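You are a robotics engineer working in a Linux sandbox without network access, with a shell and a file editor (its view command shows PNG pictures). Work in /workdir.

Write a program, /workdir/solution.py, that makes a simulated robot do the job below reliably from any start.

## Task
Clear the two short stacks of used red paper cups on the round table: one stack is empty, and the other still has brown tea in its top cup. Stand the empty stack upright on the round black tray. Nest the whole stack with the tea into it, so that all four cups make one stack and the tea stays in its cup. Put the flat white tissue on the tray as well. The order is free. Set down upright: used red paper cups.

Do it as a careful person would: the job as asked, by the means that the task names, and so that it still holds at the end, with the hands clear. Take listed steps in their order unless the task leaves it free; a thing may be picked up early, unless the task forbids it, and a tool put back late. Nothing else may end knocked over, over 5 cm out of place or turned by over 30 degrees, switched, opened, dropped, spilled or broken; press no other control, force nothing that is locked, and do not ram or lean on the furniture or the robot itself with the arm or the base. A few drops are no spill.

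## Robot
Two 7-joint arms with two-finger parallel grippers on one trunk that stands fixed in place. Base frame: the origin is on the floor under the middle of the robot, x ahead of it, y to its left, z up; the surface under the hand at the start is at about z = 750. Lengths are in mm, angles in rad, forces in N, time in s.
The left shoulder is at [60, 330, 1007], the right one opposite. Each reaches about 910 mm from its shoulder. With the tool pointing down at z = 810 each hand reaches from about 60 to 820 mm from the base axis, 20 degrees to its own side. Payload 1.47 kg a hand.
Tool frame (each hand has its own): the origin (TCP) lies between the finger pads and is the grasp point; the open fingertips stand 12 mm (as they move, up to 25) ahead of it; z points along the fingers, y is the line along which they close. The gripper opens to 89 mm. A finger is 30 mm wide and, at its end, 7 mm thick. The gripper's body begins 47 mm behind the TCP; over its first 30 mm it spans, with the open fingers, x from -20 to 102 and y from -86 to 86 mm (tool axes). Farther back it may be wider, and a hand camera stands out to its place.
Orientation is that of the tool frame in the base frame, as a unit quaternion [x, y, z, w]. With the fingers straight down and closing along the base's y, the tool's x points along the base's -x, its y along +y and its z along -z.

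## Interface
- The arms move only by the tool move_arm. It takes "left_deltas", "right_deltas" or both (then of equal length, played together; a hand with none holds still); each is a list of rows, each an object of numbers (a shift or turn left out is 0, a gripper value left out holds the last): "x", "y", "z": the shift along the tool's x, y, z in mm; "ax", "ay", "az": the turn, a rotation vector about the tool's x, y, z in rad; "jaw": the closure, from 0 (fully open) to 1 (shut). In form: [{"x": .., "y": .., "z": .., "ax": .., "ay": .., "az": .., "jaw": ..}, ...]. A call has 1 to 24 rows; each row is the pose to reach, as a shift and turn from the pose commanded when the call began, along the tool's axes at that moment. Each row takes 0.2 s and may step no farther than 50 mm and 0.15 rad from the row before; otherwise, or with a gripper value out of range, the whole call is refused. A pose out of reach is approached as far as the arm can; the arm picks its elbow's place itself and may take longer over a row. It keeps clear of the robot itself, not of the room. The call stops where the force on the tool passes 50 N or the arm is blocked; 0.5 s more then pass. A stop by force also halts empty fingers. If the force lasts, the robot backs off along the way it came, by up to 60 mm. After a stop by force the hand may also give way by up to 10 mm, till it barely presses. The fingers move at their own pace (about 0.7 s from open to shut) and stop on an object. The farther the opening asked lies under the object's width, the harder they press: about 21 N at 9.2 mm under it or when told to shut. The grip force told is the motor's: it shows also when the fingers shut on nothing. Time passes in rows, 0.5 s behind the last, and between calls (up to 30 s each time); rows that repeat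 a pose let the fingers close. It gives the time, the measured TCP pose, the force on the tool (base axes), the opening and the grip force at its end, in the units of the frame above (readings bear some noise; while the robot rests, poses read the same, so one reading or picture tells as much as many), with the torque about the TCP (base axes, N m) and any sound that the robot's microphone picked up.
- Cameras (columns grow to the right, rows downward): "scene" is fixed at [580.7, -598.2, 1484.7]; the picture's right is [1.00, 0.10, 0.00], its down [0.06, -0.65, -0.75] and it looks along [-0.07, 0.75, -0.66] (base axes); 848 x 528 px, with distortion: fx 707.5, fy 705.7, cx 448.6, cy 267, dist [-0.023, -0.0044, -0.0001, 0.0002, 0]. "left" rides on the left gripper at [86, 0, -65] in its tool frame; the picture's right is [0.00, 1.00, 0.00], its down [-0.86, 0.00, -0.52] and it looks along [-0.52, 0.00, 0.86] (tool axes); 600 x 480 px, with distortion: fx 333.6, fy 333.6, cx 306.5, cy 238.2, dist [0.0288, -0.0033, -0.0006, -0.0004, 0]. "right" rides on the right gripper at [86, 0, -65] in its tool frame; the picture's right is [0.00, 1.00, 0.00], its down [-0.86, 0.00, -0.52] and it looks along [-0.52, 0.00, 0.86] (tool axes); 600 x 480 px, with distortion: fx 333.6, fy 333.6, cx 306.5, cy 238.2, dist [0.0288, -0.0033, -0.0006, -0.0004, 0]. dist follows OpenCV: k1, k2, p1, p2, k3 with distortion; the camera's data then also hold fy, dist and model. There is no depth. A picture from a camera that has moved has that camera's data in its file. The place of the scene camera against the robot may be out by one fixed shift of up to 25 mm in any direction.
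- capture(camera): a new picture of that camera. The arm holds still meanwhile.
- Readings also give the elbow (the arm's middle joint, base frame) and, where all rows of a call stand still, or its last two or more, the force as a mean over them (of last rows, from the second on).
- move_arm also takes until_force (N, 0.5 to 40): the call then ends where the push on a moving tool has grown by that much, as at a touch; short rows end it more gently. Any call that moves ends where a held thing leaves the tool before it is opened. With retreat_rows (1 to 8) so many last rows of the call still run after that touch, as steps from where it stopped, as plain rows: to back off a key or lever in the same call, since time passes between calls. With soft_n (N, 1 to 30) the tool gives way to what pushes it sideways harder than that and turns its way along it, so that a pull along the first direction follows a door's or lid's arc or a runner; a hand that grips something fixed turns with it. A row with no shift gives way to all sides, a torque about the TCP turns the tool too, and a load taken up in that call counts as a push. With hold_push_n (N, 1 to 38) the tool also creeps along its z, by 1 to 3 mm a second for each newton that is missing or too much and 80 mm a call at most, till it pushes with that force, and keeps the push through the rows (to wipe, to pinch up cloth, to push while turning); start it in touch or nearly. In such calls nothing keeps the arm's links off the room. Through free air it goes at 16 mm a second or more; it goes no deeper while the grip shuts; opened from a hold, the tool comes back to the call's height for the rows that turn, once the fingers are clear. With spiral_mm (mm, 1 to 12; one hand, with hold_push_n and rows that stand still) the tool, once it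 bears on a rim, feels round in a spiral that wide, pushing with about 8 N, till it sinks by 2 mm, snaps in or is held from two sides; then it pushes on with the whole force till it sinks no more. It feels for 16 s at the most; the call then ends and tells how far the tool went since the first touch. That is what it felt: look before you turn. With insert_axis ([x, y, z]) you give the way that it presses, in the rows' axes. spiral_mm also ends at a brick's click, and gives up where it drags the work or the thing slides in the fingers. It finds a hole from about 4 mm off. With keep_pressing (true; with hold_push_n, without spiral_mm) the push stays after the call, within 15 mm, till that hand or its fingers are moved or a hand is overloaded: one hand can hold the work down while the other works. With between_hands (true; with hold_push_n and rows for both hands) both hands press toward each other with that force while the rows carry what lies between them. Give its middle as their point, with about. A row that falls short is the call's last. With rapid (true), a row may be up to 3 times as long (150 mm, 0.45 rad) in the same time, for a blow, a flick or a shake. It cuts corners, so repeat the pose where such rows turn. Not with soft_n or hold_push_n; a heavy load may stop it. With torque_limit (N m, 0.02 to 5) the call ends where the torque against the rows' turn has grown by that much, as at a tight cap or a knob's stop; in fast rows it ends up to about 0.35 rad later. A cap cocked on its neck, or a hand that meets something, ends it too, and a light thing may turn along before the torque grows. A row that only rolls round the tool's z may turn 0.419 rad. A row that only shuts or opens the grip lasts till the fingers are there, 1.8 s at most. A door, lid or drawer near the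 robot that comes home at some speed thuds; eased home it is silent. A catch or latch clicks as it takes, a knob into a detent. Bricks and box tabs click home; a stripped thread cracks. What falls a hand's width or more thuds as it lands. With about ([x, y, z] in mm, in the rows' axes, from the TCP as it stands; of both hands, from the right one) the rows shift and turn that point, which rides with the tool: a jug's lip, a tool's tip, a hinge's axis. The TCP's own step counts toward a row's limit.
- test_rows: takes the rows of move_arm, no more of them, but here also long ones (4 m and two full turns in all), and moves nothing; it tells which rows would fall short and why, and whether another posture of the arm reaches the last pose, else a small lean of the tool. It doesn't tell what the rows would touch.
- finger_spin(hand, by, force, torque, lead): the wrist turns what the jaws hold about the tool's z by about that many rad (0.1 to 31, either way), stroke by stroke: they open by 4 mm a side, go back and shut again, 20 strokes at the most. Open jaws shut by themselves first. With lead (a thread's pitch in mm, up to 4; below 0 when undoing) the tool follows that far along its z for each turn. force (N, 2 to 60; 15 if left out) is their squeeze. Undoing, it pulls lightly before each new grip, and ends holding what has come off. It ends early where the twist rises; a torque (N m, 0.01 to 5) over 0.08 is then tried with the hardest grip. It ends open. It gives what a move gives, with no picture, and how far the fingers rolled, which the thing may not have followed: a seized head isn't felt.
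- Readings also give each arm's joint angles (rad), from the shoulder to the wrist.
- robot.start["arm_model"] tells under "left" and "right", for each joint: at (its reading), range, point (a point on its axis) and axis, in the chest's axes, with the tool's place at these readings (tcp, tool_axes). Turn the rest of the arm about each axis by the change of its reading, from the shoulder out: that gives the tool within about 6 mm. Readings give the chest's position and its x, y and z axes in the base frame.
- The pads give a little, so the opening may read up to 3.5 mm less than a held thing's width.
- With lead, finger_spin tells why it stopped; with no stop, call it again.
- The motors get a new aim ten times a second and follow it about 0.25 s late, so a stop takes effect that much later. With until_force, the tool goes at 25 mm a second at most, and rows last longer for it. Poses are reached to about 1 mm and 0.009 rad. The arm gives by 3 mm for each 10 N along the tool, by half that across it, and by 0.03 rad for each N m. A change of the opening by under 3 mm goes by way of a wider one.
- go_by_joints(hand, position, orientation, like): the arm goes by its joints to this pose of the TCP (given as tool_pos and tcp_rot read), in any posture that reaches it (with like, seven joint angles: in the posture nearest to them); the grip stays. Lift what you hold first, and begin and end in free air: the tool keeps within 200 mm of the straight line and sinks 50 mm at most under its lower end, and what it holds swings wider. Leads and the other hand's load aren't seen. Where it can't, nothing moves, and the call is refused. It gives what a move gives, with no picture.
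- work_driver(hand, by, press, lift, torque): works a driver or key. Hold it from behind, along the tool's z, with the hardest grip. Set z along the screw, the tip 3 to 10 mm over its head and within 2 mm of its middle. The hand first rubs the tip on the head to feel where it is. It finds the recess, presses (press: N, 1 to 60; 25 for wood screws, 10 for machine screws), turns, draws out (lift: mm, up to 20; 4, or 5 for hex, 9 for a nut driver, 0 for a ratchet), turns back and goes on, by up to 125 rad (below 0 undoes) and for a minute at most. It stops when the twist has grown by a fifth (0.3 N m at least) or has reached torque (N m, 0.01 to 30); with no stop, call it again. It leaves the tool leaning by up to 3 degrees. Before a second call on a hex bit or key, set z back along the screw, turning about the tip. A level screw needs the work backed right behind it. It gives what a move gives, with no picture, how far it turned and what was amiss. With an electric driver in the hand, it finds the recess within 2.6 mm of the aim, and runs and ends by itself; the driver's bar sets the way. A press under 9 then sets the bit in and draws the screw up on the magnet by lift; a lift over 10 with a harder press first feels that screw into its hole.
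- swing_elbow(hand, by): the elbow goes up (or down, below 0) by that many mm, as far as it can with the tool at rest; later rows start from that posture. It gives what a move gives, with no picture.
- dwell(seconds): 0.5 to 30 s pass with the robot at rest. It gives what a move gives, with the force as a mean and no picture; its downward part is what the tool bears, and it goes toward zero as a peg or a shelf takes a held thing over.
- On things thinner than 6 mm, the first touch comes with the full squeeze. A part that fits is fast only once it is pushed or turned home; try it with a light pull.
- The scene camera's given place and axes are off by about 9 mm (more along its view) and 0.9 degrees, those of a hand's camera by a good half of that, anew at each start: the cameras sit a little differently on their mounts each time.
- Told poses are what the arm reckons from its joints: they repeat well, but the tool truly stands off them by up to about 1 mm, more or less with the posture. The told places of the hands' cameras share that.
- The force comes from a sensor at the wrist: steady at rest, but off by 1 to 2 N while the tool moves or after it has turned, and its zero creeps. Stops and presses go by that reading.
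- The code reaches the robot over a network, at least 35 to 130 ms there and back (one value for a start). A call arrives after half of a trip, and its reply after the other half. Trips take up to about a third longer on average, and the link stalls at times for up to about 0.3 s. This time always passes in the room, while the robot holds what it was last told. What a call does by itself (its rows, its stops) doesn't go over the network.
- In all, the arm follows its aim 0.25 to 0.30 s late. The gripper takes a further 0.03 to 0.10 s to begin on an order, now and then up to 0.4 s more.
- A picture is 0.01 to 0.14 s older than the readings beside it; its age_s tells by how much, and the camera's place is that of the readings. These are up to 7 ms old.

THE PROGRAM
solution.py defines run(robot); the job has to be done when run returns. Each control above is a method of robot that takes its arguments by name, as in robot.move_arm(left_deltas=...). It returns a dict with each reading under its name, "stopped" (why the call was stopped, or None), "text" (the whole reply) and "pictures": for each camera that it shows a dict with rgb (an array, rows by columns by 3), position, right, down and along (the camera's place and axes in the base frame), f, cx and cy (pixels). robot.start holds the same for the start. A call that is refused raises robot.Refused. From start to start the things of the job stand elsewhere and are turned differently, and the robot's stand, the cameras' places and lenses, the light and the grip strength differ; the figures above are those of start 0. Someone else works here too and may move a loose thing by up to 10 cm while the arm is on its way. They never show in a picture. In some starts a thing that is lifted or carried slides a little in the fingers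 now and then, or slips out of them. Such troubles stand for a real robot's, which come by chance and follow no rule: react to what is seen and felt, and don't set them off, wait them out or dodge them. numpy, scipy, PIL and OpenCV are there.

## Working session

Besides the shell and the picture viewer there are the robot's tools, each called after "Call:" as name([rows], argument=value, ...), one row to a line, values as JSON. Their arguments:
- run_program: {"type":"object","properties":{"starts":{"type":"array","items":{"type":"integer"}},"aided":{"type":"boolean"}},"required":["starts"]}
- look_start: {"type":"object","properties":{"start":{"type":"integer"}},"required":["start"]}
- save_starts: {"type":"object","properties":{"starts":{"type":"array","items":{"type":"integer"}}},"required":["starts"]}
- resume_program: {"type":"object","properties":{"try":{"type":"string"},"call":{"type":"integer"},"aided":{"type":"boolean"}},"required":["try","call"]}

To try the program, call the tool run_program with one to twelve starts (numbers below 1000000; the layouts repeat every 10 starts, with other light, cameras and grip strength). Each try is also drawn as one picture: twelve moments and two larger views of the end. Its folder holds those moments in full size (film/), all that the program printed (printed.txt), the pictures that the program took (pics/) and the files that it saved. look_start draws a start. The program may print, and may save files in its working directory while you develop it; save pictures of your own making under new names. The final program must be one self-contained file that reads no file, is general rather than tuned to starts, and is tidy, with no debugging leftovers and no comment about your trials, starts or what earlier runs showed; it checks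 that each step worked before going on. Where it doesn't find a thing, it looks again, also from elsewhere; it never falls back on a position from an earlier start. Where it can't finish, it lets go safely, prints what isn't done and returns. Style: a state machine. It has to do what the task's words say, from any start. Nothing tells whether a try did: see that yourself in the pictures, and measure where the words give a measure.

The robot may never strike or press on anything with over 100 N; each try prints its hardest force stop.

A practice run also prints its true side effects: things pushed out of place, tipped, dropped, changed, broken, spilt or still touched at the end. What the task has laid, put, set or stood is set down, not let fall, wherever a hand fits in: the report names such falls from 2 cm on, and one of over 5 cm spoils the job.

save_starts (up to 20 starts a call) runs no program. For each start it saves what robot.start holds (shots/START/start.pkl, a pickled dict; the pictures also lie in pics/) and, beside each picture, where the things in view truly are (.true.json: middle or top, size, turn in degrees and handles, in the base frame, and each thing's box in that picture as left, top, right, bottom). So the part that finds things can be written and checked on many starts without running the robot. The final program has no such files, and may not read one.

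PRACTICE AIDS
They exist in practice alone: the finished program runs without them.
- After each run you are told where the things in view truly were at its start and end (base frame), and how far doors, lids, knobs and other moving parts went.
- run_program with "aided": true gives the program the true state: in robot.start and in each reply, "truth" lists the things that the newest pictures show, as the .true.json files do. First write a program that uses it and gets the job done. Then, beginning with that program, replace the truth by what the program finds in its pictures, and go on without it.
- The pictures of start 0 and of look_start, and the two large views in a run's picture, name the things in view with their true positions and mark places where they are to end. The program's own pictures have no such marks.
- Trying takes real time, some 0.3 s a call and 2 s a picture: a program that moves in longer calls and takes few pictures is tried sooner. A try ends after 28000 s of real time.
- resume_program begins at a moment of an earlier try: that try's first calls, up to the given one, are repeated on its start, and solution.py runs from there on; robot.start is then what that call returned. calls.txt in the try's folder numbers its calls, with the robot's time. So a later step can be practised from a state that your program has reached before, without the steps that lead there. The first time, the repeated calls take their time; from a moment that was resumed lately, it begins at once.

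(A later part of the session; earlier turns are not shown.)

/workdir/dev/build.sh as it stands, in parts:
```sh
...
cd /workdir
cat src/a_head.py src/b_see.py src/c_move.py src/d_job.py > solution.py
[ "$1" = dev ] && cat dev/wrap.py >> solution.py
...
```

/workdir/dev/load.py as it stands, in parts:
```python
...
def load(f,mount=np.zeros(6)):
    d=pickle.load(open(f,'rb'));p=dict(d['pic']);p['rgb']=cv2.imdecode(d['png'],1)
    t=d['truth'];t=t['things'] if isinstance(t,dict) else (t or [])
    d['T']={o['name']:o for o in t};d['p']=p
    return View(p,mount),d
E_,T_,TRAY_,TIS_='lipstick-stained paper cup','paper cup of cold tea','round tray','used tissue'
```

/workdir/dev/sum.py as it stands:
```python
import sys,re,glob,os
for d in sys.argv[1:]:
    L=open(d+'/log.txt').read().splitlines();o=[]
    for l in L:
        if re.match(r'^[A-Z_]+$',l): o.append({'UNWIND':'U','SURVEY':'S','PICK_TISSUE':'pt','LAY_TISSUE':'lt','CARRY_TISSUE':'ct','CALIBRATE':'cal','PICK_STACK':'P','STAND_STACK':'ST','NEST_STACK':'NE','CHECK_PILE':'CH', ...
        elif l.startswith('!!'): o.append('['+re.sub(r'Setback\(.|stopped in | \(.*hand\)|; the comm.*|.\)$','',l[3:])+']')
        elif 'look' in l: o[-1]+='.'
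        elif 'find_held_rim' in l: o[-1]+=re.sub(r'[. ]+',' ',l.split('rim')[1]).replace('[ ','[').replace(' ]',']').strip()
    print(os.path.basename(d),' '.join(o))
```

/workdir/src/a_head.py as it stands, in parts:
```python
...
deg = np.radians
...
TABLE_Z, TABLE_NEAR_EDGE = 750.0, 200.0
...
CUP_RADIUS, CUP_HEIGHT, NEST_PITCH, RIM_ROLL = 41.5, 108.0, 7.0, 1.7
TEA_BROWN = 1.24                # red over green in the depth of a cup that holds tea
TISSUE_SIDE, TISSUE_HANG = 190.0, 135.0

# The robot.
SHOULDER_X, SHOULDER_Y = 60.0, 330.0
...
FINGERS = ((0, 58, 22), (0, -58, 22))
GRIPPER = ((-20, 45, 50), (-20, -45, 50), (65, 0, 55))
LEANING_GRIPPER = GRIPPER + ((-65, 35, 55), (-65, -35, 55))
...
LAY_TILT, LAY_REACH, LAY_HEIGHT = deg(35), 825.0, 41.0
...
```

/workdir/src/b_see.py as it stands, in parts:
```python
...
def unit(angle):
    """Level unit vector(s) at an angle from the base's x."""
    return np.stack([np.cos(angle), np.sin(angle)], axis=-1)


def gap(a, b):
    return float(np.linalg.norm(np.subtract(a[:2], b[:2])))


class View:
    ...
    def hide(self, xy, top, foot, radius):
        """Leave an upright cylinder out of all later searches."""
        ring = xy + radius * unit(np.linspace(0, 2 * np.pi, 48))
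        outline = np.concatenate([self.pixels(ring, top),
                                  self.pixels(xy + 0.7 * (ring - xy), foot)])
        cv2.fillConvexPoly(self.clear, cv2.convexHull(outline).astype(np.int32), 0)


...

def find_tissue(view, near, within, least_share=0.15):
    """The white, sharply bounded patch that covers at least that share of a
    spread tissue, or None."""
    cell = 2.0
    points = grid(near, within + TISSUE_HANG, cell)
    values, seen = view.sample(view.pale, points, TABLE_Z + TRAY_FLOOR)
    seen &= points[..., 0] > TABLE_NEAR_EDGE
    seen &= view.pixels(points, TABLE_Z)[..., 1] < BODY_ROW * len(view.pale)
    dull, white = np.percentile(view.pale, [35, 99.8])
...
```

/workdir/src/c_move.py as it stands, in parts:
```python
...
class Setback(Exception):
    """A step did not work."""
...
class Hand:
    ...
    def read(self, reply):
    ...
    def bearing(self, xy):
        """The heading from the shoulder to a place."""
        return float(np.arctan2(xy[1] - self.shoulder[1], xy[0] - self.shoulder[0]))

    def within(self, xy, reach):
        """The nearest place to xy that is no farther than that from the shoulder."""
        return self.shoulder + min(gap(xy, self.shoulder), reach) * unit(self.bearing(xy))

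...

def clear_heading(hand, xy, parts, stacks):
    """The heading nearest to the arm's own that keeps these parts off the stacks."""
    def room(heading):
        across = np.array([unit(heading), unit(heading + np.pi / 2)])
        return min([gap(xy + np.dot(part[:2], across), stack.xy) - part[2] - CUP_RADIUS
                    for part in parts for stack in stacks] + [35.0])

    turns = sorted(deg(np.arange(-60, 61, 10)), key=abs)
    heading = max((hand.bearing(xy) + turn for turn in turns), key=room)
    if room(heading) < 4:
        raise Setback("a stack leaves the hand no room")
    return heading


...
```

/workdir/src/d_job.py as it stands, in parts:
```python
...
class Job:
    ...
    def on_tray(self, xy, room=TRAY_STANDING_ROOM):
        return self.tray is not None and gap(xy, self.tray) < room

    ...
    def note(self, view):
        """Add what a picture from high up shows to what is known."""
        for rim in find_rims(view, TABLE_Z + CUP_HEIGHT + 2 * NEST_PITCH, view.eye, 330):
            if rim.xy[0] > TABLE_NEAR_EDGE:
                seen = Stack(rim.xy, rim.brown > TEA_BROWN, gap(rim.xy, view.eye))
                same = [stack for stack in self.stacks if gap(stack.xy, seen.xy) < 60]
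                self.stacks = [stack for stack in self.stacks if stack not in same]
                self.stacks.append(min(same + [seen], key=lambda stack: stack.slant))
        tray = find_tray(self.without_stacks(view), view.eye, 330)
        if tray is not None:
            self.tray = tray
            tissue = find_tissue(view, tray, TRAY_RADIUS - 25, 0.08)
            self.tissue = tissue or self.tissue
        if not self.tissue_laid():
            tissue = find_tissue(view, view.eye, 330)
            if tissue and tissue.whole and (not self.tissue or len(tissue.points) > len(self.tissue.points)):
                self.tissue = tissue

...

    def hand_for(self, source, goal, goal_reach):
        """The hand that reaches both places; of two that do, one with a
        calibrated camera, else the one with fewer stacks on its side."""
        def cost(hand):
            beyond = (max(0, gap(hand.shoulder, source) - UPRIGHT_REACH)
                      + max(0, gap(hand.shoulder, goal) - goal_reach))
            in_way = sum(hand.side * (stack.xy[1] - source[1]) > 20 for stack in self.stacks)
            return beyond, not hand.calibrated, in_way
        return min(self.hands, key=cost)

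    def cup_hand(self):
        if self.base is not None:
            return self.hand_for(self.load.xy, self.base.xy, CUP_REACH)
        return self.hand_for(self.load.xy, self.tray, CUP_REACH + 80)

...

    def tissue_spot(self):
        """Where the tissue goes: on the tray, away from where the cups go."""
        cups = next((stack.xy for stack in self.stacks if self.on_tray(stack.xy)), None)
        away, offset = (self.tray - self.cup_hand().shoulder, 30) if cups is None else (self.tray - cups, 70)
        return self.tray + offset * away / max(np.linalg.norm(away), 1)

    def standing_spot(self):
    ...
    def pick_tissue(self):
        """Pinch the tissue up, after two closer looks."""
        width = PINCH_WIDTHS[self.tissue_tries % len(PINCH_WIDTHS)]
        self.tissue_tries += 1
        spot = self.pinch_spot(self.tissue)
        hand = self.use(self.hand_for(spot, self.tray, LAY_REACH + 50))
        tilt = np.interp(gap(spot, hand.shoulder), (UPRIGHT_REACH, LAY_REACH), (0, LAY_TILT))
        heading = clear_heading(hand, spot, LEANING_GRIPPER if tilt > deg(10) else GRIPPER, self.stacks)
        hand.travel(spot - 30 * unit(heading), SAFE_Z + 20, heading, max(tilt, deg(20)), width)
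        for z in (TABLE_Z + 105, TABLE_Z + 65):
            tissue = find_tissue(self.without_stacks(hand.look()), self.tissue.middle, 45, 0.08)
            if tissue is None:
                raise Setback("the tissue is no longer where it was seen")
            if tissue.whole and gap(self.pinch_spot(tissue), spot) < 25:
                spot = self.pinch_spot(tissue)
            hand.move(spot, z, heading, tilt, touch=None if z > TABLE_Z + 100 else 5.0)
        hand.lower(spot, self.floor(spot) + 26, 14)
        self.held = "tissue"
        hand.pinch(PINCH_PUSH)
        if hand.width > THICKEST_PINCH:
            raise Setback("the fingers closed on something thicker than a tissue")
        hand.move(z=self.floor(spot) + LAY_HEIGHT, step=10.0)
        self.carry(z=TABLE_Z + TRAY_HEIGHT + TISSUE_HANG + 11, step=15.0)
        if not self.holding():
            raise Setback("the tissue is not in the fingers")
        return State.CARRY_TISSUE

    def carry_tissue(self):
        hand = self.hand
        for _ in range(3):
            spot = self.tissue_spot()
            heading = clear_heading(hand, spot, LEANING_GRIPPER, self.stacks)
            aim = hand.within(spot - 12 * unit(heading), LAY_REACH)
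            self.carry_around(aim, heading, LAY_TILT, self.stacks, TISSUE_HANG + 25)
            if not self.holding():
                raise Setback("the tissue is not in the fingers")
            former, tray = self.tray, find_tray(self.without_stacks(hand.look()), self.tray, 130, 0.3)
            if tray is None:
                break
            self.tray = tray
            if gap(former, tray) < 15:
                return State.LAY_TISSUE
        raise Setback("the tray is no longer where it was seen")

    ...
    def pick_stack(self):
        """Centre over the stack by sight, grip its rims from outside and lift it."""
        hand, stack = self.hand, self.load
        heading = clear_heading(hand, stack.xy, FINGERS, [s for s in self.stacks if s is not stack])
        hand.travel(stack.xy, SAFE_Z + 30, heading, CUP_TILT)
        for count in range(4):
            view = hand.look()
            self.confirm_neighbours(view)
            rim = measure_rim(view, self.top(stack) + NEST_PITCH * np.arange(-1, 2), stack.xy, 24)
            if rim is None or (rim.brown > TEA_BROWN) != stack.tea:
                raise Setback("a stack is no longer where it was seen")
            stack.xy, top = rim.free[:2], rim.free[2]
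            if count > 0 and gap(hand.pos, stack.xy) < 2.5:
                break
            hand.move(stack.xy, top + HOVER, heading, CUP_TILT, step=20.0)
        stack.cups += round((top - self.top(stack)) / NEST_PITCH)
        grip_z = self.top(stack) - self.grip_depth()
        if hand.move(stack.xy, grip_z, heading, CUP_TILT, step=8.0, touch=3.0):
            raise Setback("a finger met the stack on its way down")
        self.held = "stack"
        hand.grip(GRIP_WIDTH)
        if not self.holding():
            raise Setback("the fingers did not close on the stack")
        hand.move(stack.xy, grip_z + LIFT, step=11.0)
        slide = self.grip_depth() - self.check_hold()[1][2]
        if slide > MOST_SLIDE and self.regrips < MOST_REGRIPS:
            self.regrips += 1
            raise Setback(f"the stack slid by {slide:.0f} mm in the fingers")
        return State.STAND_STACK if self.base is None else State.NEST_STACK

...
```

Call:
run_program(starts=[200,204,205,206], aided=true)

```text
start 200: the program ran to its end; ended at 457 s after 243 calls; force stops 0; side effects: none; picture: runs/022_start200/film.png
truly, at the start (base frame, mm): used paper cup middle [420.0, -46.0, 804.0], turned 15.0 degrees; round tray middle [753.0, 113.0, 762.0], turned -6.0 degrees; used paper cup middle [413.0, 52.0, 804.0], turned 120.0 degrees; cup a top [420.0, -46.0, 764.0], turned -90.0 degrees; used tissue middle [365.0, 246.0, 750.0], its own corners [[270.0, 341.0, 750.0], [270.0, 151.0, 750.0], [460.0, 151.0, 750.0], [460.0, 341.0, 750.0]], 100% lying open; lipstick-stained paper cup middle [420.0, -46.0, 811.0], turned -90.0 degrees; paper cup of cold tea middle [413.0, 52.0, 811.0], turned -90.0 degrees
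truly, at the end (base frame, mm): used paper cup middle [687.0, 72.0, 808.0], turned -33.0 degrees; round tray middle [753.0, 113.0, 762.0], turned -6.0 degrees; used paper cup middle [687.0, 72.0, 822.0], turned 102.0 degrees; cup a top [687.0, 72.0, 768.0], turned -139.0 degrees; used tissue middle [769.0, 181.0, 763.0], its own corners [[797.0, 171.0, 754.0], [741.0, 219.0, 772.0], [747.0, 136.0, 777.0], [835.0, 165.0, 757.0]], 21% lying open
PICK_STACK: stopped in row 4 (right hand): the held thing left the tool; the commanded pose is now the measured one
NEST_STACK: stopped in row 4 (right hand): the held thing left the tool; the commanded pose is now the measured one
NEST_STACK: stopped in row 3 (right hand): the held thing left the tool; the commanded pose is now the measured one
CARRY_TISSUE: a stack leaves the hand no room
CARRY_TISSUE: a stack leaves the hand no room
CARRY_TISSUE: a stack leaves the hand no room
CARRY_TISSUE: a stack leaves the hand no room
Done.

start 204: the program ran to its end; ended at 284 s after 150 calls; force stops 0; side effects: none; picture: runs/022_start204/film.png
truly, at the start (base frame, mm): used paper cup middle [420.0, -46.0, 804.0], turned 15.0 degrees; round tray middle [683.0, 32.0, 762.0], turned -175.0 degrees; used paper cup middle [413.0, 52.0, 804.0], turned 120.0 degrees; cup a top [420.0, -46.0, 764.0], turned -90.0 degrees; used tissue middle [365.0, 246.0, 750.0], its own corners [[270.0, 341.0, 750.0], [270.0, 151.0, 750.0], [460.0, 151.0, 750.0], [460.0, 341.0, 750.0]], 100% lying open; paper cup of cold tea middle [413.0, 52.0, 811.0], turned -90.0 degrees; lipstick-stained paper cup middle [420.0, -46.0, 811.0], turned -90.0 degrees
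truly, at the end (base frame, mm): used paper cup middle [624.0, -1.0, 808.0], turned -43.0 degrees; round tray middle [683.0, 32.0, 762.0], turned -175.0 degrees; used paper cup middle [624.0, -1.0, 822.0], turned 102.0 degrees; cup a top [624.0, -2.0, 768.0], turned -148.0 degrees; used tissue middle [337.0, 239.0, 763.0], its own corners [[298.0, 266.0, 753.0], [298.0, 175.0, 750.0], [351.0, 187.0, 750.0], [339.0, 282.0, 750.0]], 18% lying open
CARRY_TISSUE: a stack leaves the hand no room
CARRY_TISSUE: a stack leaves the hand no room
CARRY_TISSUE: a stack leaves the hand no room
Not done: the tissue is not seen on the tray.

start 205: the program ran to its end; ended at 421 s after 216 calls; force stops 0; side effects: none; picture: runs/022_start205/film.png
truly, at the start (base frame, mm): used paper cup middle [470.0, -46.0, 804.0], turned 15.0 degrees; round tray middle [777.0, -38.0, 762.0], turned -4.0 degrees; used paper cup middle [463.0, 52.0, 804.0], turned 120.0 degrees; cup a top [470.0, -46.0, 764.0], turned -90.0 degrees; used tissue middle [415.0, 246.0, 750.0], its own corners [[320.0, 341.0, 750.0], [320.0, 151.0, 750.0], [510.0, 151.0, 750.0], [510.0, 341.0, 750.0]], 100% lying open; lipstick-stained paper cup middle [470.0, -46.0, 811.0], turned -90.0 degrees; paper cup of cold tea middle [463.0, 52.0, 811.0], turned -90.0 degrees
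truly, at the end (base frame, mm): used paper cup middle [706.0, -68.0, 808.0], turned -46.0 degrees; round tray middle [777.0, -38.0, 762.0], turned -4.0 degrees; used paper cup middle [706.0, -69.0, 822.0], turned 100.0 degrees; cup a top [706.0, -69.0, 768.0], turned -151.0 degrees; used tissue middle [399.0, 244.0, 758.0], its own corners [[387.0, 250.0, 754.0], [389.0, 199.0, 783.0], [410.0, 223.0, 751.0], [421.0, 306.0, 766.0]], 12% lying open
STAND_STACK: stopped in row 2 (right hand): the held thing left the tool; the commanded pose is now the measured one
CARRY_TISSUE: a stack leaves the hand no room
CARRY_TISSUE: a stack leaves the hand no room
CARRY_TISSUE: a stack leaves the hand no room
CARRY_TISSUE: a stack leaves the hand no room
CARRY_TISSUE: a stack leaves the hand no room
Not done: the tissue is not seen on the tray.

start 206: the program ran to its end; ended at 476 s after 257 calls; force stops 0; side effects: none; picture: runs/022_start206/film.png
truly, at the start (base frame, mm): used paper cup middle [420.0, -46.0, 804.0], turned 15.0 degrees; round tray middle [718.0, 67.0, 762.0], turned -102.0 degrees; used paper cup middle [413.0, 52.0, 804.0], turned 120.0 degrees; cup a top [420.0, -46.0, 764.0], turned -90.0 degrees; used tissue middle [365.0, 246.0, 750.0], its own corners [[270.0, 341.0, 750.0], [270.0, 151.0, 750.0], [460.0, 151.0, 750.0], [460.0, 341.0, 750.0]], 100% lying open; lipstick-stained paper cup middle [420.0, -46.0, 811.0], turned -90.0 degrees; paper cup of cold tea middle [413.0, 52.0, 811.0], turned -90.0 degrees
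truly, at the end (base frame, mm): used paper cup middle [652.0, 26.0, 808.0], turned -41.0 degrees; round tray middle [718.0, 67.0, 762.0], turned -102.0 degrees; used paper cup middle [652.0, 26.0, 822.0], turned 101.0 degrees; cup a top [652.0, 26.0, 768.0], turned -146.0 degrees; used tissue middle [369.0, 236.0, 762.0], its own corners [[353.0, 267.0, 756.0], [297.0, 236.0, 776.0], [386.0, 191.0, 765.0], [413.0, 284.0, 797.0]], 22% lying open
PICK_STACK: stopped in row 2 (right hand): the held thing left the tool; the commanded pose is now the measured one
NEST_STACK: stopped in row 5 (right hand): the held thing left the tool; the commanded pose is now the measured one
PICK_TISSUE: the tissue is not in the fingers
CARRY_TISSUE: a stack leaves the hand no room
CARRY_TISSUE: a stack leaves the hand no room
CARRY_TISSUE: a stack leaves the hand no room
CARRY_TISSUE: a stack leaves the hand no room
CARRY_TISSUE: a stack leaves the hand no room
PICK_TISSUE: the tissue is no longer where it was seen
Not done: the tissue is not seen on the tray.
```

```bash
cd /workdir && python dev/sum.py runs/022_* | sed 's/\[a stack leaves the hand no room\]/[room]/g; s/: the held thing left the tool//g'; for s in 200 205 206; do echo == $s; grep -B3 "^   [lr] .*left the tool" runs/022_start$s/log.txt | grep -v "look\|find_\|^--" | sed 's/stopped in //; s/; the commanded pose is now the//; s/tray\[[^]]*\]//; s/tis\[[^]]*\]//; s/the held thing left the tool/LEFT/' | cut -c1-190; done; grep -n "=> tray\|find_tissue" runs/022_start204/log.txt | tail -12 | cut -c1-170
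```

```text
022_start200 U S.. cal.... P.. [row 4] R U S.... P...[0 -1 23] ST.[1 1 23] S.... P...[0 0 11] NE [row 4] R U S.... P...[1 1 12] NE [row 3] R U S.... P...[0 0 11] NE.[1 1 10] S.... pt.. ct [room] R U S.... pt.. ct [room] R U S.... pt.. ct [room] R U S.... pt.. ct [room] R U S.... pt.. ct. lt. S.. CH.
022_start204 U S.. cal.... P...[1 1 22] ST.[2 1 21] S.... P...[2 1 12] NE.[1 0 11] S.... pt.. ct [room] R U S.... pt.. ct [room] R U S.... pt.. ct [room] R U S.......... CH.
022_start205 U S.. cal.... P...[0 1 21] ST [row 2] R U S.... P...[-1 1 21] ST.[0 2 21] S.... P...[0 2 10] NE.[1 2 8] S.... pt.. ct [room] R U S.... pt.. ct [room] R U S.... pt.. ct [room] R U S.... pt.. ct [room] R U S.... pt.. ct [room] R U S.......... CH.
022_start206 U S.. cal.... P.. [row 2] R U S.... P...[1 1 24] ST.[1 0 23] S.... P...[1 1 12] NE [row 5] R U S.... P...[1 0 11] NE.[1 0 11] S.... pt.. [the tissue is not in the fingers] R U S.... pt.. ct [room] R U S.... pt.. ct [room] R U S.... pt.. ct [room] R U S.... pt.. ct [room] R U S.... pt.. ct [room] R U S.... pt.. [the tissue is no longer where it was seen] R U S.... CH.
== 200
      measure_rim [420.3 -45.9 864.7] s0.97 b1.08
   r 35.6 [420.4 -45.5 842.3] [79.  25.2] w 88.8 0.0 Fz 0.0    low[420,-46,804]  low[413,52,804]  emp[420,-46,811] tea[413,52,811]
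   r 37.4 [421.1 -45.5 844.2] [78.9 25.4] w 75.3 6.1 Fz 4.1    low[421,-46,804]  low[413,52,804]  emp[421,-45,811] tea[413,52,811]
   r 39.3 [420.8 -46.3 885.8] [78.9 25.2] w 73.9 1.0 Fz 1.2 row 4 (right hand): LEFT   low[421,-47,804]  low[413,52,804]  emp[421,-46,810] tea[413,52,811]
NEST_STACK
   r 107.7 [414.7  54.  929.6] [47.3 25.5] w 73.6 0.3 Fz 0.9 row 4 (right hand): LEFT   low[687,72,808]  low[412,53,804]  tea[412,53,811] emp[688,72,815]
NEST_STACK
   r 136.1 [413.5  54.6 920.5] [47.4 25.5] w 73.9 0.2 Fz 1.1 row 3 (right hand): LEFT   low[687,72,808]  low[423,49,804]  tea[423,49,811] emp[688,72,815]
== 205
STAND_STACK
   r 43.3 [478.2 -45.4 885.7] [83.6 24.9] w 73.9 0.0 Fz 0.2 row 2 (right hand): LEFT   low[469,-44,804]  low[463,52,804]  emp[469,-44,811] tea[463,52,811]
== 206
      measure_rim [419.9 -46.2 865.1] s0.98 b1.05
   r 36.8 [419.7 -45.7 841.8] [78. 25.] w 88.8 0.2 Fz 0.4    low[420,-46,804]  low[413,52,804]  emp[420,-46,811] tea[413,52,811]
   r 39.2 [420.  -45.4 843. ] [78.  25.1] w 77.5 10.0 Fz 3.2 row 2 (right hand): LEFT   low[420,-45,804]  low[413,52,804]  emp[420,-45,811] tea[413,52,811]
NEST_STACK
   r 110.0 [413.3  52.5 936.9] [47.4 25.5] w 74.0 0.1 Fz 1.2 row 5 (right hand): LEFT   low[652,26,808]  low[411,51,804]  tea[411,51,811] emp[652,26,815]
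229:      find_tissue None
230:      find_tissue None
234:      find_tissue None
238:      find_tissue None
242:      find_tissue None
247:      find_tissue None
251:      find_tissue None
252:      find_tissue None
256:      find_tissue None
260:      find_tissue None
264:      find_tissue None
265:      find_tissue None
```

```bash
cd /workdir && for r in 005_start1 006_start0 007_start2 007_start7 008_start12 009_start8; do echo "== $r"; grep -h "^grip\|^lift\|^set" runs/$r/log.txt 2>/dev/null | sed 's/T \[[^]]*\]//; s/stop None.*//; s/; the comma.*//' | cut -c1-150 | head -8; done; grep -n " w 8[4-8]\.[0-9] " runs/00[79]*/log.txt | grep -v "w 88\.[5-9]" | cut -c1-220 | head; cat runs/022_start200/calls.txt | sed -n 18,26p
```

```text
== 005_start1
== 006_start0
grip left t 40.9 [701.0, 150.5, 796.0] [-14.9  34.9] F [0.4, 1.5, -0.5]  w 39.9 0.0 stop   tis[772, 122, 767] top799 open0.42
== 007_start2
grip right t 11.1 [420.3, -46.1, 852.5] [89.9 25.6] F [-0.2, -0.7, 3.2]  w 77.5 8.8 stop   low[420, -46, 804] rou[735, 112, 762] low[413, 52, 804] tis
lift right t 12.4 [419.2, -45.7, 860.9] [89.9 24.9] F [0.0, -0.1, -0.4]  w 71.6 19.8 stop   low[420, -46, 810]/1 rou[735, 112, 762] low[413, 52, 804] 
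lift right t 13.3 [419.5, -45.9, 863.1] [89.9 25. ] F [0.0, 0.0, 0.7]  w 76.0 5.4 stop stopped in row 2 (right hand): the held thing left the tool
grip right t 21.1 [420.5, -46.4, 853.2] [89.9 25.1] F [-0.6, -0.5, 3.5]  w 75.2 6.7 stop   low[420, -46, 804] rou[735, 112, 762] low[413, 52, 804] tis
lift right t 21.9 [419.6, -47.0, 860.2] [90.  24.9] F [-0.4, -0.1, -0.1]  w 75.6 4.1 stop   low[420, -47, 811]/1 rou[735, 112, 762] low[413, 52, 804] 
lift right t 23.0 [420.8, -44.9, 877.5] [89.9 25.4] F [-0.3, -0.4, -0.1]  w 75.6 3.5 stop   low[420, -44, 829]/1 rou[735, 112, 762] low[413, 52, 804] 
lift right t 24.0 [419.8, -46.6, 891.5] [90. 25.] F [-0.2, -0.1, -0.4]  w 75.6 3.4 stop   low[420, -46, 843] rou[735, 112, 762] low[413, 52, 804] tis[
set right t 33.8 [650.9, 57.1, 856.9] [33.3 24.8] F [-0.4, -0.2, 0.3]  w 75.6 4.2 stop stopped in row 14 (right hand): the force on the tool changed b
== 007_start7
grip right t 11.5 [419.9, -46.0, 853.9] [90.1 25. ] F [-0.8, -0.7, 3.8]  w 75.2 6.3 stop   low[420, -46, 804] rou[714, 111, 762] low[413, 52, 804] tis
lift right t 12.3 [419.8, -46.1, 859.8] [89.9 24.9] F [0.1, 0.0, -0.6]  w 74.9 4.3 stop   low[420, -46, 810] rou[714, 111, 762] low[413, 52, 804] tis[
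lift right t 13.6 [420.2, -45.8, 878.7] [90. 25.] F [-0.4, -0.1, 2.7]  w 76.2 4.4 stop stopped in row 2 (right hand): the held thing left the tool
grip right t 20.6 [420.6, -43.5, 852.8] [89.5 24.9] F [-0.6, -0.8, 3.6]  w 77.1 9.0 stop   low[421, -43, 804] rou[714, 111, 762] low[413, 52, 804] tis
lift right t 21.9 [419.5, -43.5, 860.8] [90.4 25.3] F [0.2, -0.2, -0.2]  w 74.9 3.6 stop   low[419, -42, 811]/1 rou[714, 111, 762] low[413, 52, 804] t
lift right t 22.9 [420.6, -42.4, 877.3] [89.9 24.8] F [-0.1, -0.1, 0.0]  w 74.9 3.5 stop   low[420, -41, 828]/1 rou[714, 111, 762] low[413, 52, 804] t
lift right t 24.0 [419.8, -42.6, 891.7] [89.8 24.7] F [0.0, 0.1, -0.1]  w 74.9 4.1 stop   low[419, -41, 842]/1 rou[714, 111, 762] low[413, 52, 804] ti
set right t 33.0 [631.9, 55.5, 857.1] [34.  24.9] F [0.0, -0.1, -0.4]  w 75.2 5.5 stop stopped in row 14 (right hand): the force on the tool changed b
== 008_start12
== 009_start8
runs/007_start2/log.txt:49:open right t 76.2 [650.8, 57.3, 891.0] [33.2 25.3] F [-0.1, 0.2, 0.2] T [-0.03, -0.01, -0.01] w 88.3 0.0 stop   low[651, 57, 808] rou[735, 112, 762] low[651, 58, 822] tis[365, 246, 750] top750 
runs/007_start2/log.txt:50:leave right t 78.0 [651.3, 58.1, 980.3] [33.1 24.7] F [-0.1, -0.2, -0.2] T [0.05, -0.02, 0.0] w 88.3 0.1 stop   low[651, 57, 808] rou[735, 112, 762] low[651, 58, 822] tis[365, 246, 750] top750 
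runs/007_start7/log.txt:9:above right t 15.0 [419.8, -44.3, 978.8] [90.  25.2] F [0.2, 0.2, 0.1] T [-0.03, 0.03, 0.01] w 88.3 0.1 stop   low[421, -43, 804] rou[714, 111, 762] low[413, 52, 804] tis[365, 246, 750] top750 o
runs/007_start7/log.txt:10:near right t 16.2 [419.8, -42.7, 899.9] [90.1 25.2] F [0.1, 0.1, 0.1] T [-0.02, 0.02, 0.01] w 88.3 0.0 stop   low[421, -43, 804] rou[714, 111, 762] low[413, 52, 804] tis[365, 246, 750] top750 o
runs/007_start7/log.txt:11:near right t 17.0 [419.7, -42.4, 900.7] [90.1 24.7] F [0.4, 0.1, -0.1] T [-0.01, 0.06, 0.02] w 88.3 0.0 stop   low[421, -43, 804] rou[714, 111, 762] low[413, 52, 804] tis[365, 246, 750] top750 
runs/007_start7/log.txt:12:down right t 19.6 [420.8, -43.4, 851.2] [90.  24.9] F [0.0, 0.0, 0.1] T [0.0, 0.0, 0.0] w 88.3 0.2 stop   low[421, -43, 804] rou[714, 111, 762] low[413, 52, 804] tis[365, 246, 750] top750 open1
runs/009_start8/log.txt:280:   r 257.6 [542.9 -10.2 959.5] [-16.4  25.2] w 88.4 0.0 Fz -0.3    low[543,-12,804] tray[762,-100,762] low[463,102,804] tis[785,-114,767] emp[543,-12,811] tea[463,102,811]
runs/009_start8/log.txt:282:   r 259.8 [ 399.8 -160.3 1119.5] [19.8 24.9] w 88.4 0.1 Fz -0.2    low[543,-12,804] tray[762,-100,762] low[463,102,804] tis[785,-114,767] emp[543,-12,811] tea[463,102,811]
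runs/009_start8/log.txt:286:   r 262.5 [ 710.2 -117.7 1081.3] [18.3 35. ] w 88.4 0.1 Fz 0.1    low[543,-12,804] tray[762,-100,762] low[463,102,804] tis[785,-114,767] emp[543,-12,811] tea[463,102,811]
runs/009_start8/log.txt:290:   r 266.4 [ 419.4 -379.6 1119.1] [-0.1 25.2] w 88.4 0.0 Fz -0.2    low[543,-12,804] tray[762,-100,762] low[463,102,804] tis[785,-114,767]
18 30.8 s capture
19 32.6 s move_arm
20 32.6 s capture
21 35.6 s move_arm
22 37.4 s move_arm
23 39.3 s move_arm
24 40.5 s move_arm
25 41.7 s move_arm
26 43.3 s move_arm
```

```bash
cd /workdir && python - <<'E'
def sub(path,a,b):
    s=open(path).read(); assert s.count(a)==1,(path,a,s.count(a)); open(path,'w').write(s.replace(a,b))
H,S,M,J=('src/a_head.py','src/b_see.py','src/c_move.py','src/d_job.py')
sub(M,'''def clear_heading(hand, xy, parts, stacks):
    """The heading nearest to the arm's own that keeps these parts off the stacks."""
    def room(heading):
        across = np.array([unit(heading), unit(heading + np.pi / 2)])
        return min([gap(xy + np.dot(part[:2], across), stack.xy) - part[2] - CUP_RADIUS
                    for part in parts for stack in stacks] + [35.0])

    turns = sorted(deg(np.arange(-60, 61, 10)), key=abs)
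    heading = max((hand.bearing(xy) + turn for turn in turns), key=room)
    if room(heading) < 4:
        raise Setback("a stack leaves the hand no room")
    return heading
''','''def clear_pose(hand, places, parts, stacks):
    """The place and heading that best keep these parts off the stacks; among
    equals, the heading nearest to the arm's own and the first place."""
    def room(pose):
        xy, heading = pose
        across = np.array([unit(heading), unit(heading + np.pi / 2)])
        return min([gap(xy + np.dot(part[:2], across), stack.xy) - part[2] - CUP_RADIUS
                    for part in parts for stack in stacks] + [35.0])

    turns = sorted(deg(np.arange(-60, 61, 10)), key=abs)
    pose = max(((xy, hand.bearing(xy) + turn) for turn in turns for xy in places), key=room)
    if room(pose) < 4:
        raise Setback("a stack leaves the hand no room")
    return pose
''')
sub(J,'''    def hand_for(self, source, goal, goal_reach):
        """The hand that reaches both places; of two that do, one with a
        calibrated camera, else the one with fewer stacks on its side."""
''','''    def hand_for(self, source, goal, goal_reach, precise=True):
        """The hand that reaches both places; of two that do, for precise work one
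        with a calibrated camera, else the one with fewer stacks on its side."""
''')
sub(J,'return beyond, not hand.calibrated, in_way','return beyond, precise and not hand.calibrated, in_way')
sub(J,'''    def tissue_spot(self):
        """Where the tissue goes: on the tray, away from where the cups go."""
        cups = next((stack.xy for stack in self.stacks if self.on_tray(stack.xy)), None)
        away, offset = (self.tray - self.cup_hand().shoulder, 30) if cups is None else (self.tray - cups, 70)
        return self.tray + offset * away / max(np.linalg.norm(away), 1)
''','''    def laying_pose(self):
        """Where the hand lets the tissue go, and its heading: over the tray, away
        from where the cups are or will be."""
        hand = self.hand
        cups = next((stack.xy for stack in self.stacks if self.on_tray(stack.xy)), None)
        if cups is None:
            spots = [self.tray + 30 * unit(self.cup_hand().bearing(self.tray))]
        else:
            spots = sorted(self.tray + 75 * unit(deg(np.arange(0, 360, 15))), key=lambda xy: -gap(xy, cups))
        aims = [hand.within(xy - 12 * unit(hand.bearing(xy)), LAY_REACH) for xy in spots]
        return clear_pose(hand, aims, LEANING_GRIPPER, self.stacks)
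''')
sub(J,'self.hand_for(spot, self.tray, LAY_REACH + 50))','self.hand_for(spot, self.tray, LAY_REACH + 50, precise=False))')
sub(J,'heading = clear_heading(hand, spot, LEANING_GRIPPER if tilt > deg(10) else GRIPPER, self.stacks)','_, heading = clear_pose(hand, [spot], LEANING_GRIPPER if tilt > deg(10) else GRIPPER, self.stacks)')
sub(J,'''            spot = self.tissue_spot()
            heading = clear_heading(hand, spot, LEANING_GRIPPER, self.stacks)
            aim = hand.within(spot - 12 * unit(heading), LAY_REACH)
''','''            aim, heading = self.laying_pose()
''')
sub(J,'heading = clear_heading(hand, stack.xy, FINGERS, [s for s in self.stacks if s is not stack])','_, heading = clear_pose(hand, [stack.xy], FINGERS, [s for s in self.stacks if s is not stack])')
E
dev/build.sh; cat > dev/t8.py <<'E'
exec(open('/workdir/dev/load.py').read())
from multiprocessing import Pool
def job(f):
    d=pickle.load(open(f,'rb'));v,d=load(f,d['mount'])
    for n in (E_,T_):
        if n in d['T']:
            c=np.array(d['T'][n]['centre']);v.hide(c[:2],c[2]+54+7,TABLE_Z,CUP_RADIUS+8)
    tis=d['T'].get(TIS_);out=[]
    for ls in (0.15,0.08,0.05):
        t=find_tissue(v,v.eye,330,ls)
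        if t is None or not t.whole: out.append('-')
        elif tis and gap(t.middle,tis['centre'])<60: out.append('ok%d'%(len(t.points)*4/361))
        else: out.append('FALSE%d'%(len(t.points)*4/361))
    return f[14:],out,(tis['centre'] if tis else None)
fs=sorted(sum([glob.glob('/workdir/runs/%s*/v*_survey.pkl'%r) for r in sys.argv[1:]],[]))
with Pool() as p: res=p.map(job,fs)
print(len(res))
for k in range(3): print('ok',sum(r[1][k].startswith('ok') for r in res),'false',sum(r[1][k].startswith('F') for r in res))
for r in [r for r in res if len(set(r[1]))>1 or any(o[0]=='F' for o in r[1])][:45]: print(*r)
E
nproc; time python dev/t8.py 010 011 012 020 021 022
```

```text
960 solution.py
2
504
ok 188 false 0
ok 194 false 1
ok 195 false 3
020_start203/v12_survey.pkl ['-', '-', 'FALSE6'] [747.0, -6.0, 763.0]
021_start249/v07_survey.pkl ['-', '-', 'FALSE6'] [784.0, 43.0, 767.0]
022_start204/v33_survey.pkl ['-', 'FALSE9', 'FALSE9'] [355.0, 248.0, 766.0]
022_start204/v40_survey.pkl ['-', 'ok8', 'ok8'] [337.0, 239.0, 763.0]
022_start204/v42_survey.pkl ['-', 'ok9', 'ok9'] [337.0, 239.0, 763.0]
022_start204/v44_survey.pkl ['-', 'ok11', 'ok11'] [337.0, 239.0, 763.0]
022_start204/v45_survey.pkl ['-', '-', 'ok7'] [337.0, 239.0, 763.0]
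022_start205/v59_survey.pkl ['-', 'ok11', 'ok11'] [399.0, 244.0, 758.0]
022_start205/v61_survey.pkl ['-', 'ok10', 'ok10'] [399.0, 244.0, 758.0]
022_start205/v63_survey.pkl ['-', 'ok10', 'ok10'] [399.0, 244.0, 758.0]
real	1m51.219s
user	3m12.661s
sys	0m24.858s
```

```bash
cd /workdir && python - <<'E'
def sub(path,a,b,n=1):
    s=open(path).read(); assert s.count(a)==n,(path,a,s.count(a)); open(path,'w').write(s.replace(a,b))
H,S,M,J=('src/a_head.py','src/b_see.py','src/c_move.py','src/d_job.py')
sub(H,'''TISSUE_SIDE, TISSUE_HANG = 190.0, 135.0
''','''TISSUE_SIDE, TISSUE_HANG = 190.0, 135.0
FLAT_SHARE, CRUMPLED_SHARE = 0.15, 0.08     # the least of a tissue's area that counts as one
''')
sub(S,'least_share=0.15','least_share=CRUMPLED_SHARE')
sub(J,', 0.08)',')',3)
sub(J,'find_tissue(view, view.eye, 330)','find_tissue(view, view.eye, 330, CRUMPLED_SHARE if self.tissue_tries else FLAT_SHARE)')
E
dev/build.sh dev x3.py; printf "_MODE='late'\nGRIP_WIDTH=66.0\n" >> solution.py
```

```text
1037 solution.py
```

Call:
run_program(starts=[200,204,205,206], aided=true)

```text
start 200: the program ran to its end; ended at 173 s after 92 calls; force stops 0; side effects: none; picture: runs/023_start200/film.png
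truly, at the start (base frame, mm): used paper cup middle [420.0, -46.0, 804.0], turned 15.0 degrees; round tray middle [753.0, 113.0, 762.0], turned -6.0 degrees; used paper cup middle [413.0, 52.0, 804.0], turned 120.0 degrees; cup a top [420.0, -46.0, 764.0], turned -90.0 degrees; used tissue middle [365.0, 246.0, 750.0], its own corners [[270.0, 341.0, 750.0], [270.0, 151.0, 750.0], [460.0, 151.0, 750.0], [460.0, 341.0, 750.0]], 100% lying open; lipstick-stained paper cup middle [420.0, -46.0, 811.0], turned -90.0 degrees; paper cup of cold tea middle [413.0, 52.0, 811.0], turned -90.0 degrees
truly, at the end (base frame, mm): used paper cup middle [685.0, 79.0, 808.0], turned -28.0 degrees; round tray middle [753.0, 113.0, 762.0], turned -6.0 degrees; used paper cup middle [685.0, 78.0, 822.0], turned 105.0 degrees; cup a top [685.0, 79.0, 768.0], turned -134.0 degrees; used tissue middle [777.0, 162.0, 770.0], its own corners [[766.0, 220.0, 777.0], [710.0, 121.0, 757.0], [843.0, 130.0, 758.0], [819.0, 112.0, 769.0]], 33% lying open
Done.

start 204: the program ran to its end; ended at 173 s after 92 calls; force stops 0; side effects: none; picture: runs/023_start204/film.png
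truly, at the start (base frame, mm): used paper cup middle [420.0, -46.0, 804.0], turned 15.0 degrees; round tray middle [683.0, 32.0, 762.0], turned -175.0 degrees; used paper cup middle [413.0, 52.0, 804.0], turned 120.0 degrees; cup a top [420.0, -46.0, 764.0], turned -90.0 degrees; used tissue middle [365.0, 246.0, 750.0], its own corners [[270.0, 341.0, 750.0], [270.0, 151.0, 750.0], [460.0, 151.0, 750.0], [460.0, 341.0, 750.0]], 100% lying open; paper cup of cold tea middle [413.0, 52.0, 811.0], turned -90.0 degrees; lipstick-stained paper cup middle [420.0, -46.0, 811.0], turned -90.0 degrees
truly, at the end (base frame, mm): used paper cup middle [623.0, -1.0, 808.0], turned -43.0 degrees; round tray middle [683.0, 32.0, 762.0], turned -175.0 degrees; used paper cup middle [623.0, -1.0, 822.0], turned 101.0 degrees; cup a top [623.0, -1.0, 768.0], turned -148.0 degrees; used tissue middle [713.0, 72.0, 766.0], its own corners [[715.0, 161.0, 754.0], [671.0, 72.0, 757.0], [693.0, 10.0, 756.0], [778.0, 6.0, 754.0]], 51% lying open
Done.

start 205: the program ran to its end; ended at 495 s after 251 calls; force stops 0; side effects: none; picture: runs/023_start205/film.png
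truly, at the start (base frame, mm): used paper cup middle [470.0, -46.0, 804.0], turned 15.0 degrees; round tray middle [777.0, -38.0, 762.0], turned -4.0 degrees; used paper cup middle [463.0, 52.0, 804.0], turned 120.0 degrees; cup a top [470.0, -46.0, 764.0], turned -90.0 degrees; used tissue middle [415.0, 246.0, 750.0], its own corners [[320.0, 341.0, 750.0], [320.0, 151.0, 750.0], [510.0, 151.0, 750.0], [510.0, 341.0, 750.0]], 100% lying open; lipstick-stained paper cup middle [470.0, -46.0, 811.0], turned -90.0 degrees; paper cup of cold tea middle [463.0, 52.0, 811.0], turned -90.0 degrees
truly, at the end (base frame, mm): used paper cup middle [702.0, -62.0, 808.0], turned -37.0 degrees; round tray middle [777.0, -38.0, 762.0], turned -4.0 degrees; used paper cup middle [702.0, -63.0, 822.0], turned 111.0 degrees; cup a top [702.0, -62.0, 768.0], turned -141.0 degrees; used tissue middle [381.0, 225.0, 761.0], its own corners [[317.0, 257.0, 755.0], [356.0, 235.0, 772.0], [376.0, 194.0, 756.0], [388.0, 204.0, 760.0]], 11% lying open
CARRY_TISSUE: the left hand fell short of its aim
CARRY_TISSUE: the left hand fell short of its aim
CARRY_TISSUE: the left hand fell short of its aim
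CARRY_TISSUE: the left hand fell short of its aim
PICK_TISSUE: the tissue is no longer where it was seen
PICK_TISSUE: the tissue is no longer where it was seen
PICK_TISSUE: the tissue is no longer where it was seen
Not done: the tissue is not seen on the tray.

start 206: the program ran to its end; ended at 179 s after 104 calls; force stops 0; side effects: none; picture: runs/023_start206/film.png
truly, at the start (base frame, mm): used paper cup middle [420.0, -46.0, 804.0], turned 15.0 degrees; round tray middle [718.0, 67.0, 762.0], turned -102.0 degrees; used paper cup middle [413.0, 52.0, 804.0], turned 120.0 degrees; cup a top [420.0, -46.0, 764.0], turned -90.0 degrees; used tissue middle [365.0, 246.0, 750.0], its own corners [[270.0, 341.0, 750.0], [270.0, 151.0, 750.0], [460.0, 151.0, 750.0], [460.0, 341.0, 750.0]], 100% lying open; lipstick-stained paper cup middle [420.0, -46.0, 811.0], turned -90.0 degrees; paper cup of cold tea middle [413.0, 52.0, 811.0], turned -90.0 degrees
truly, at the end (base frame, mm): used paper cup middle [651.0, 23.0, 808.0], turned -32.0 degrees; round tray middle [718.0, 67.0, 762.0], turned -102.0 degrees; used paper cup middle [650.0, 23.0, 822.0], turned 103.0 degrees; cup a top [650.0, 23.0, 768.0], turned -137.0 degrees; used tissue middle [739.0, 95.0, 769.0], its own corners [[728.0, 143.0, 761.0], [687.0, 94.0, 767.0], [815.0, 56.0, 754.0], [725.0, 20.0, 758.0]], 34% lying open
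Done.
```

```bash
cd /workdir; python dev/sum.py runs/023_* | sed 's/\[the left hand fell short of its aim\]/[short]/g'; for s in 200 205 206; do echo == $s; grep " w [67][0-9]\.[0-9] \| w 8[0-3]\." runs/023_start$s/log.txt | sed 's/stopped in //; s/; the c  *//; s/tray\[[^]]*\]//; s/tis\[[^]]*\]//' | cut -c1-170; done | head -50; grep -A4 "^CARRY_TISSUE" runs/023_start205/log.txt | head -6 | cut -c1-200
```

```text
023_start200 U S.. cal.... P...[1 1 21] ST.[2 2 21] S.... P...[0 0 8] NE.[1 1 9] S.... pt.. ct. lt. S.. CH.
023_start204 U S.. cal.... P...[1 1 21] ST.[2 0 21] S.... P...[2 1 9] NE.[3 1 8] S.... pt.. ct. lt. S.. CH.
023_start205 U S.. cal.... P...[0 2 21] ST.[1 3 19] S.... P....[0 2 9] NE.[1 2 9] S.... pt.. ct [short] R U S.. pt.. ct [short] R U S.. pt.. ct [short] R U S.. pt.. ct [short] R U S......... pt. [the tissue is no longer where it was seen] R U S......... pt. [the tissue is no longer where it was seen] R U S......... pt. [the tissue is no longer where it was seen] R U S......... CH.
023_start206 U S.. cal.... P...[1 1 21] ST.[1 0 20] S.... P...[1 0 10] NE.[2 1 10] S.... pt.. ct.. lt. S....... CH.
== 200
   r 35.6 [421.2 -46.  845.2] [78.8 25. ] w 71.1 14.5 Fz 6.1    low[421,-46,804]  low[413,52,804]  emp[422,-45,811] tea[413,52,811]
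   r 36.9 [419.3 -46.1 884.2] [78.7 24.7] w 68.9 8.4 Fz -0.1    low[420,-45,843]/1  low[413,52,804]  emp[420,-45,850]/1 tea[413,52,811]
   r 41.3 [686.6  78.3 882.8] [33.1 24.9] w 68.9 8.3 Fz -0.4    low[688,79,841]  low[413,52,804]  emp[688,79,848] tea[413,52,811]
   r 43.2 [686.5  77.1 861.3] [33.1 25. ] w 68.9 8.1 Fz 0.0    low[687,78,820]  low[413,52,804]  emp[688,78,827] tea[413,52,811]
   r 45.1 [687.   77.5 849.7] [33.2 24.7] w 68.9 8.7 Fz 0.3 row 7 (right hand): touch; the    low[688,78,808]/1  low[413,52,804]  emp[688,78,815]/1 tea[413,52,811]
   r 46.3 [687.   77.4 849.7] [33.2 24.7] w 81.2 0.2 Fz 0.0    low[688,78,808]  low[413,52,804]  emp[688,78,815] tea[413,52,811]
   r 69.6 [413.   52.8 855. ] [47.1 25.2] w 72.0 16.2 Fz 5.4    low[688,78,808]  low[413,52,804]  tea[413,53,811] emp[688,78,815]
   r 71.0 [412.   53.  894.6] [47.2 25.2] w 69.7 11.6 Fz -0.9    low[688,78,808]  low[412,53,843]  tea[412,53,850]/1 emp[688,78,815]
   r 73.7 [412.2  53.2 997.4] [47.1 25.2] w 69.7 11.4 Fz -1.1    low[688,78,808]  low[412,53,946]/1  tea[412,54,953]/1 emp[688,78,815]
   r 76.7 [614.1  29.1 997.9] [33.  24.9] w 69.7 11.6 Fz -1.1    low[688,78,808]  low[614,29,947]/1  tea[614,29,954]/1 emp[688,78,815]
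   r 78.7 [686.   77.6 997.6] [33.1 25.1] w 69.7 11.5 Fz -0.9    low[688,78,808]  low[686,78,946]  tea[686,78,953] emp[688,78,815]
   r 83.1 [686.9  76.2 902. ] [33.1 25.1] w 69.7 11.5 Fz -0.9    low[688,78,808]  low[687,76,850]  tea[687,77,858] emp[688,78,815]
   r 85.0 [687.2  75.6 891.8] [33.  24.9] w 69.2 10.8 Fz -0.6 row 7 (right hand): touch; the    low[688,77,808]  low[687,76,840]/1  tea[687,76,847]/1 emp[687,78,815]
   r 86.2 [686.3  76.3 892.4] [33.1 25.1] w 81.2 1.3 Fz 0.1    low[685,78,808]/1  low[686,77,823]/1  tea[686,77,830]/1 emp[685,78,815]/1
== 205
   r 39.0 [470.3 -46.4 844.6] [86.1 25.1] w 71.3 13.4 Fz 6.1    low[470,-45,804]  low[463,52,804]  emp[470,-45,811] tea[463,52,811]
   r 41.0 [469.  -45.  884.3] [86.2 25. ] w 68.9 9.2 Fz 0.3    low[468,-43,843]  low[463,52,804]  emp[468,-43,850] tea[463,52,811]
   r 44.8 [699.4 -65.5 884.2] [22.6 25. ] w 68.4 9.3 Fz 0.3    low[702,-65,840]/1  low[463,52,804]  emp[702,-65,848]/1 tea[463,52,811]
   r 46.7 [698.2 -65.8 864.4] [22.9 24.9] w 68.4 9.4 Fz 0.3    low[701,-65,821]/1  low[463,52,804]  emp[701,-65,828]/1 tea[463,52,811]
   r 49.0 [698.7 -65.9 851.6] [22.8 25.1] w 68.9 9.4 Fz -0.1 row 8 (right hand): touch; the    low[701,-66,808]  low[463,52,804]  emp[701,-66,816]/1 tea[463,52,811]
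   r 50.2 [698.7 -65.8 851.6] [22.8 25.1] w 81.2 0.0 Fz -0.2    low[701,-65,808]  low[463,52,804]  emp[701,-66,815] tea[463,52,811]
   r 78.9 [464.3  52.5 856. ] [43.5 25.7] w 70.0 14.2 Fz 6.3    low[701,-65,808]  low[464,53,804]/1  tea[464,53,812]/1 emp[701,-65,815]
   r 80.4 [462.2  52.4 892.7] [43.5 25.1] w 69.5 12.0 Fz -1.1    low[701,-65,808]  low[462,53,841]/1  tea[462,53,848]/1 emp[701,-65,815]
   r 83.1 [461.7  52.5 998.8] [43.4 25.1] w 69.5 12.0 Fz -1.0    low[701,-65,808]  low[462,53,947]/1  tea[462,54,954]/1 emp[701,-65,815]
   r 86.1 [618.8 -97.6 997.7] [22.7 25.2] w 69.3 12.2 Fz -0.9    low[701,-65,808]  low[619,-97,945]/1  tea[620,-97,953]/1 emp[701,-65,815]
   r 88.3 [698.8 -65.7 998.6] [22.8 25.1] w 69.3 12.2 Fz -1.1    low[701,-65,808]  low[700,-66,946]/1  tea[700,-66,953]/1 emp[701,-65,815]
   r 92.6 [699.5 -66.9 903.5] [22.7 25.1] w 69.3 11.8 Fz -0.7    low[701,-65,808]  low[700,-68,851]/1  tea[700,-67,858]/1 emp[701,-65,815]
   r 94.7 [699.1 -66.7 892.4] [22.7 25. ] w 69.5 11.7 Fz -0.5 row 7 (right hand): touch; the    low[700,-65,808]  low[700,-67,840]/1  tea[700,-67,847]/1 emp[700,-65,815]
   r 95.9 [699.1 -66.3 893.1] [22.7 25.1] w 81.2 1.0 Fz 0.0    low[703,-63,808]/1  low[703,-64,823]/1  tea[703,-64,830]/1 emp[703,-63,816]/1
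== 206
   r 37.4 [420.5 -45.3 845.6] [78.  25.3] w 71.3 14.1 Fz 6.8    low[420,-45,804]  low[413,52,804]  emp[421,-45,811] tea[413,52,811]
   r 38.9 [419.9 -46.7 883.8] [77.9 25.2] w 68.3 10.6 Fz 0.1    low[419,-46,842]/1  low[413,52,804]  emp[420,-46,849]/1 tea[413,52,811]
   r 43.1 [650.7  23.  884.1] [30.9 25.1] w 68.3 9.6 Fz 0.6    low[651,23,842]/1  low[413,52,804]  emp[651,23,849]/1 tea[413,52,811]
   r 45.1 [651.7  22.5 863.2] [31.  25.1] w 68.3 9.8 Fz 0.1    low[652,23,821]/1  low[413,52,804]  emp[652,23,828]/1 tea[413,52,811]
   r 47.1 [651.7  23.7 850.5] [30.9 25.2] w 68.3 10.5 Fz 0.1 row 7 (right hand): touch; the    low[652,24,808]/1  low[413,52,804]  emp[652,24,815]/1 tea[413,52,811]
   r 48.3 [651.7  23.7 850.4] [30.9 25.2] w 81.3 0.4 Fz -0.7    low[652,24,808]  low[413,52,804]  emp[652,24,815] tea[413,52,811]
   r 72.1 [413.2  52.2 854.5] [46.8 25.4] w 72.1 16.4 Fz 6.1    low[652,24,808]  low[413,53,804]/1  tea[414,52,811]/1 emp[652,24,815]
   r 73.5 [411.6  52.5 894.2] [47.  25.2] w 69.1 12.5 Fz -0.7    low[652,24,808]  low[412,53,843]/1  tea[413,53,850]/1 emp[652,24,815]
   r 76.1 [412.7  51.9 998. ] [46.8 25.1] w 69.1 11.8 Fz -1.0    low[652,24,808]  low[413,53,947]/1  tea[414,52,954]/1 emp[652,24,815]
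   r 78.6 [575.6 -20.9 996.9] [31.3 24.8] w 69.1 12.0 Fz -1.1    low[652,24,808]  low[575,-20,946]/1  tea[576,-21,953]/1 emp[652,24,815]
   r 80.8 [649.9  22.1 995.8] [30.8 25.1] w 69.1 11.9 Fz -0.4    low[652,24,808]  low[650,22,945]/1  tea[651,22,952]/1 emp[652,24,815]
   r 85.1 [649.5  22.1 902.5] [30.8 25.2] w 69.1 12.0 Fz -0.6    low[652,24,808]  low[650,23,852]/1  tea[651,22,859]/1 emp[652,24,815]
   r 86.9 [649.6  22.7 892.3] [30.8 25. ] w 69.1 11.5 Fz -0.7 row 6 (right hand): touch; the    low[651,24,808]  low[650,23,841]/1  tea[651,22,848]/1 emp[651,24,815]
   r 88.2 [649.5  22.6 892.9] [30.8 25.1] w 81.3 1.1 Fz -0.1    low[651,23,808]  low[650,23,822]  tea[650,23,829] emp[650,23,815]
CARRY_TISSUE
   l 145.0 [758.2  93.5 920.9] [-67.8  27.7] w 1.5 18.5 Fz 0.8    low[702,-62,808] tray[777,-38,762] low[702,-63,822] tis[763,83,861] tea[703,-63,829] emp[702,-62,815]
   l 146.5 [791.2  56.3 920.1] [-75.4  31.6] w 1.5 18.8 Fz 0.4    low[702,-62,808] tray[777,-38,762] low[702,-63,822] tis[795,42,861] tea[703,-63,829] emp[702,-62,815]
!! Setback('the left hand fell short of its aim')
RECOVER
--
```

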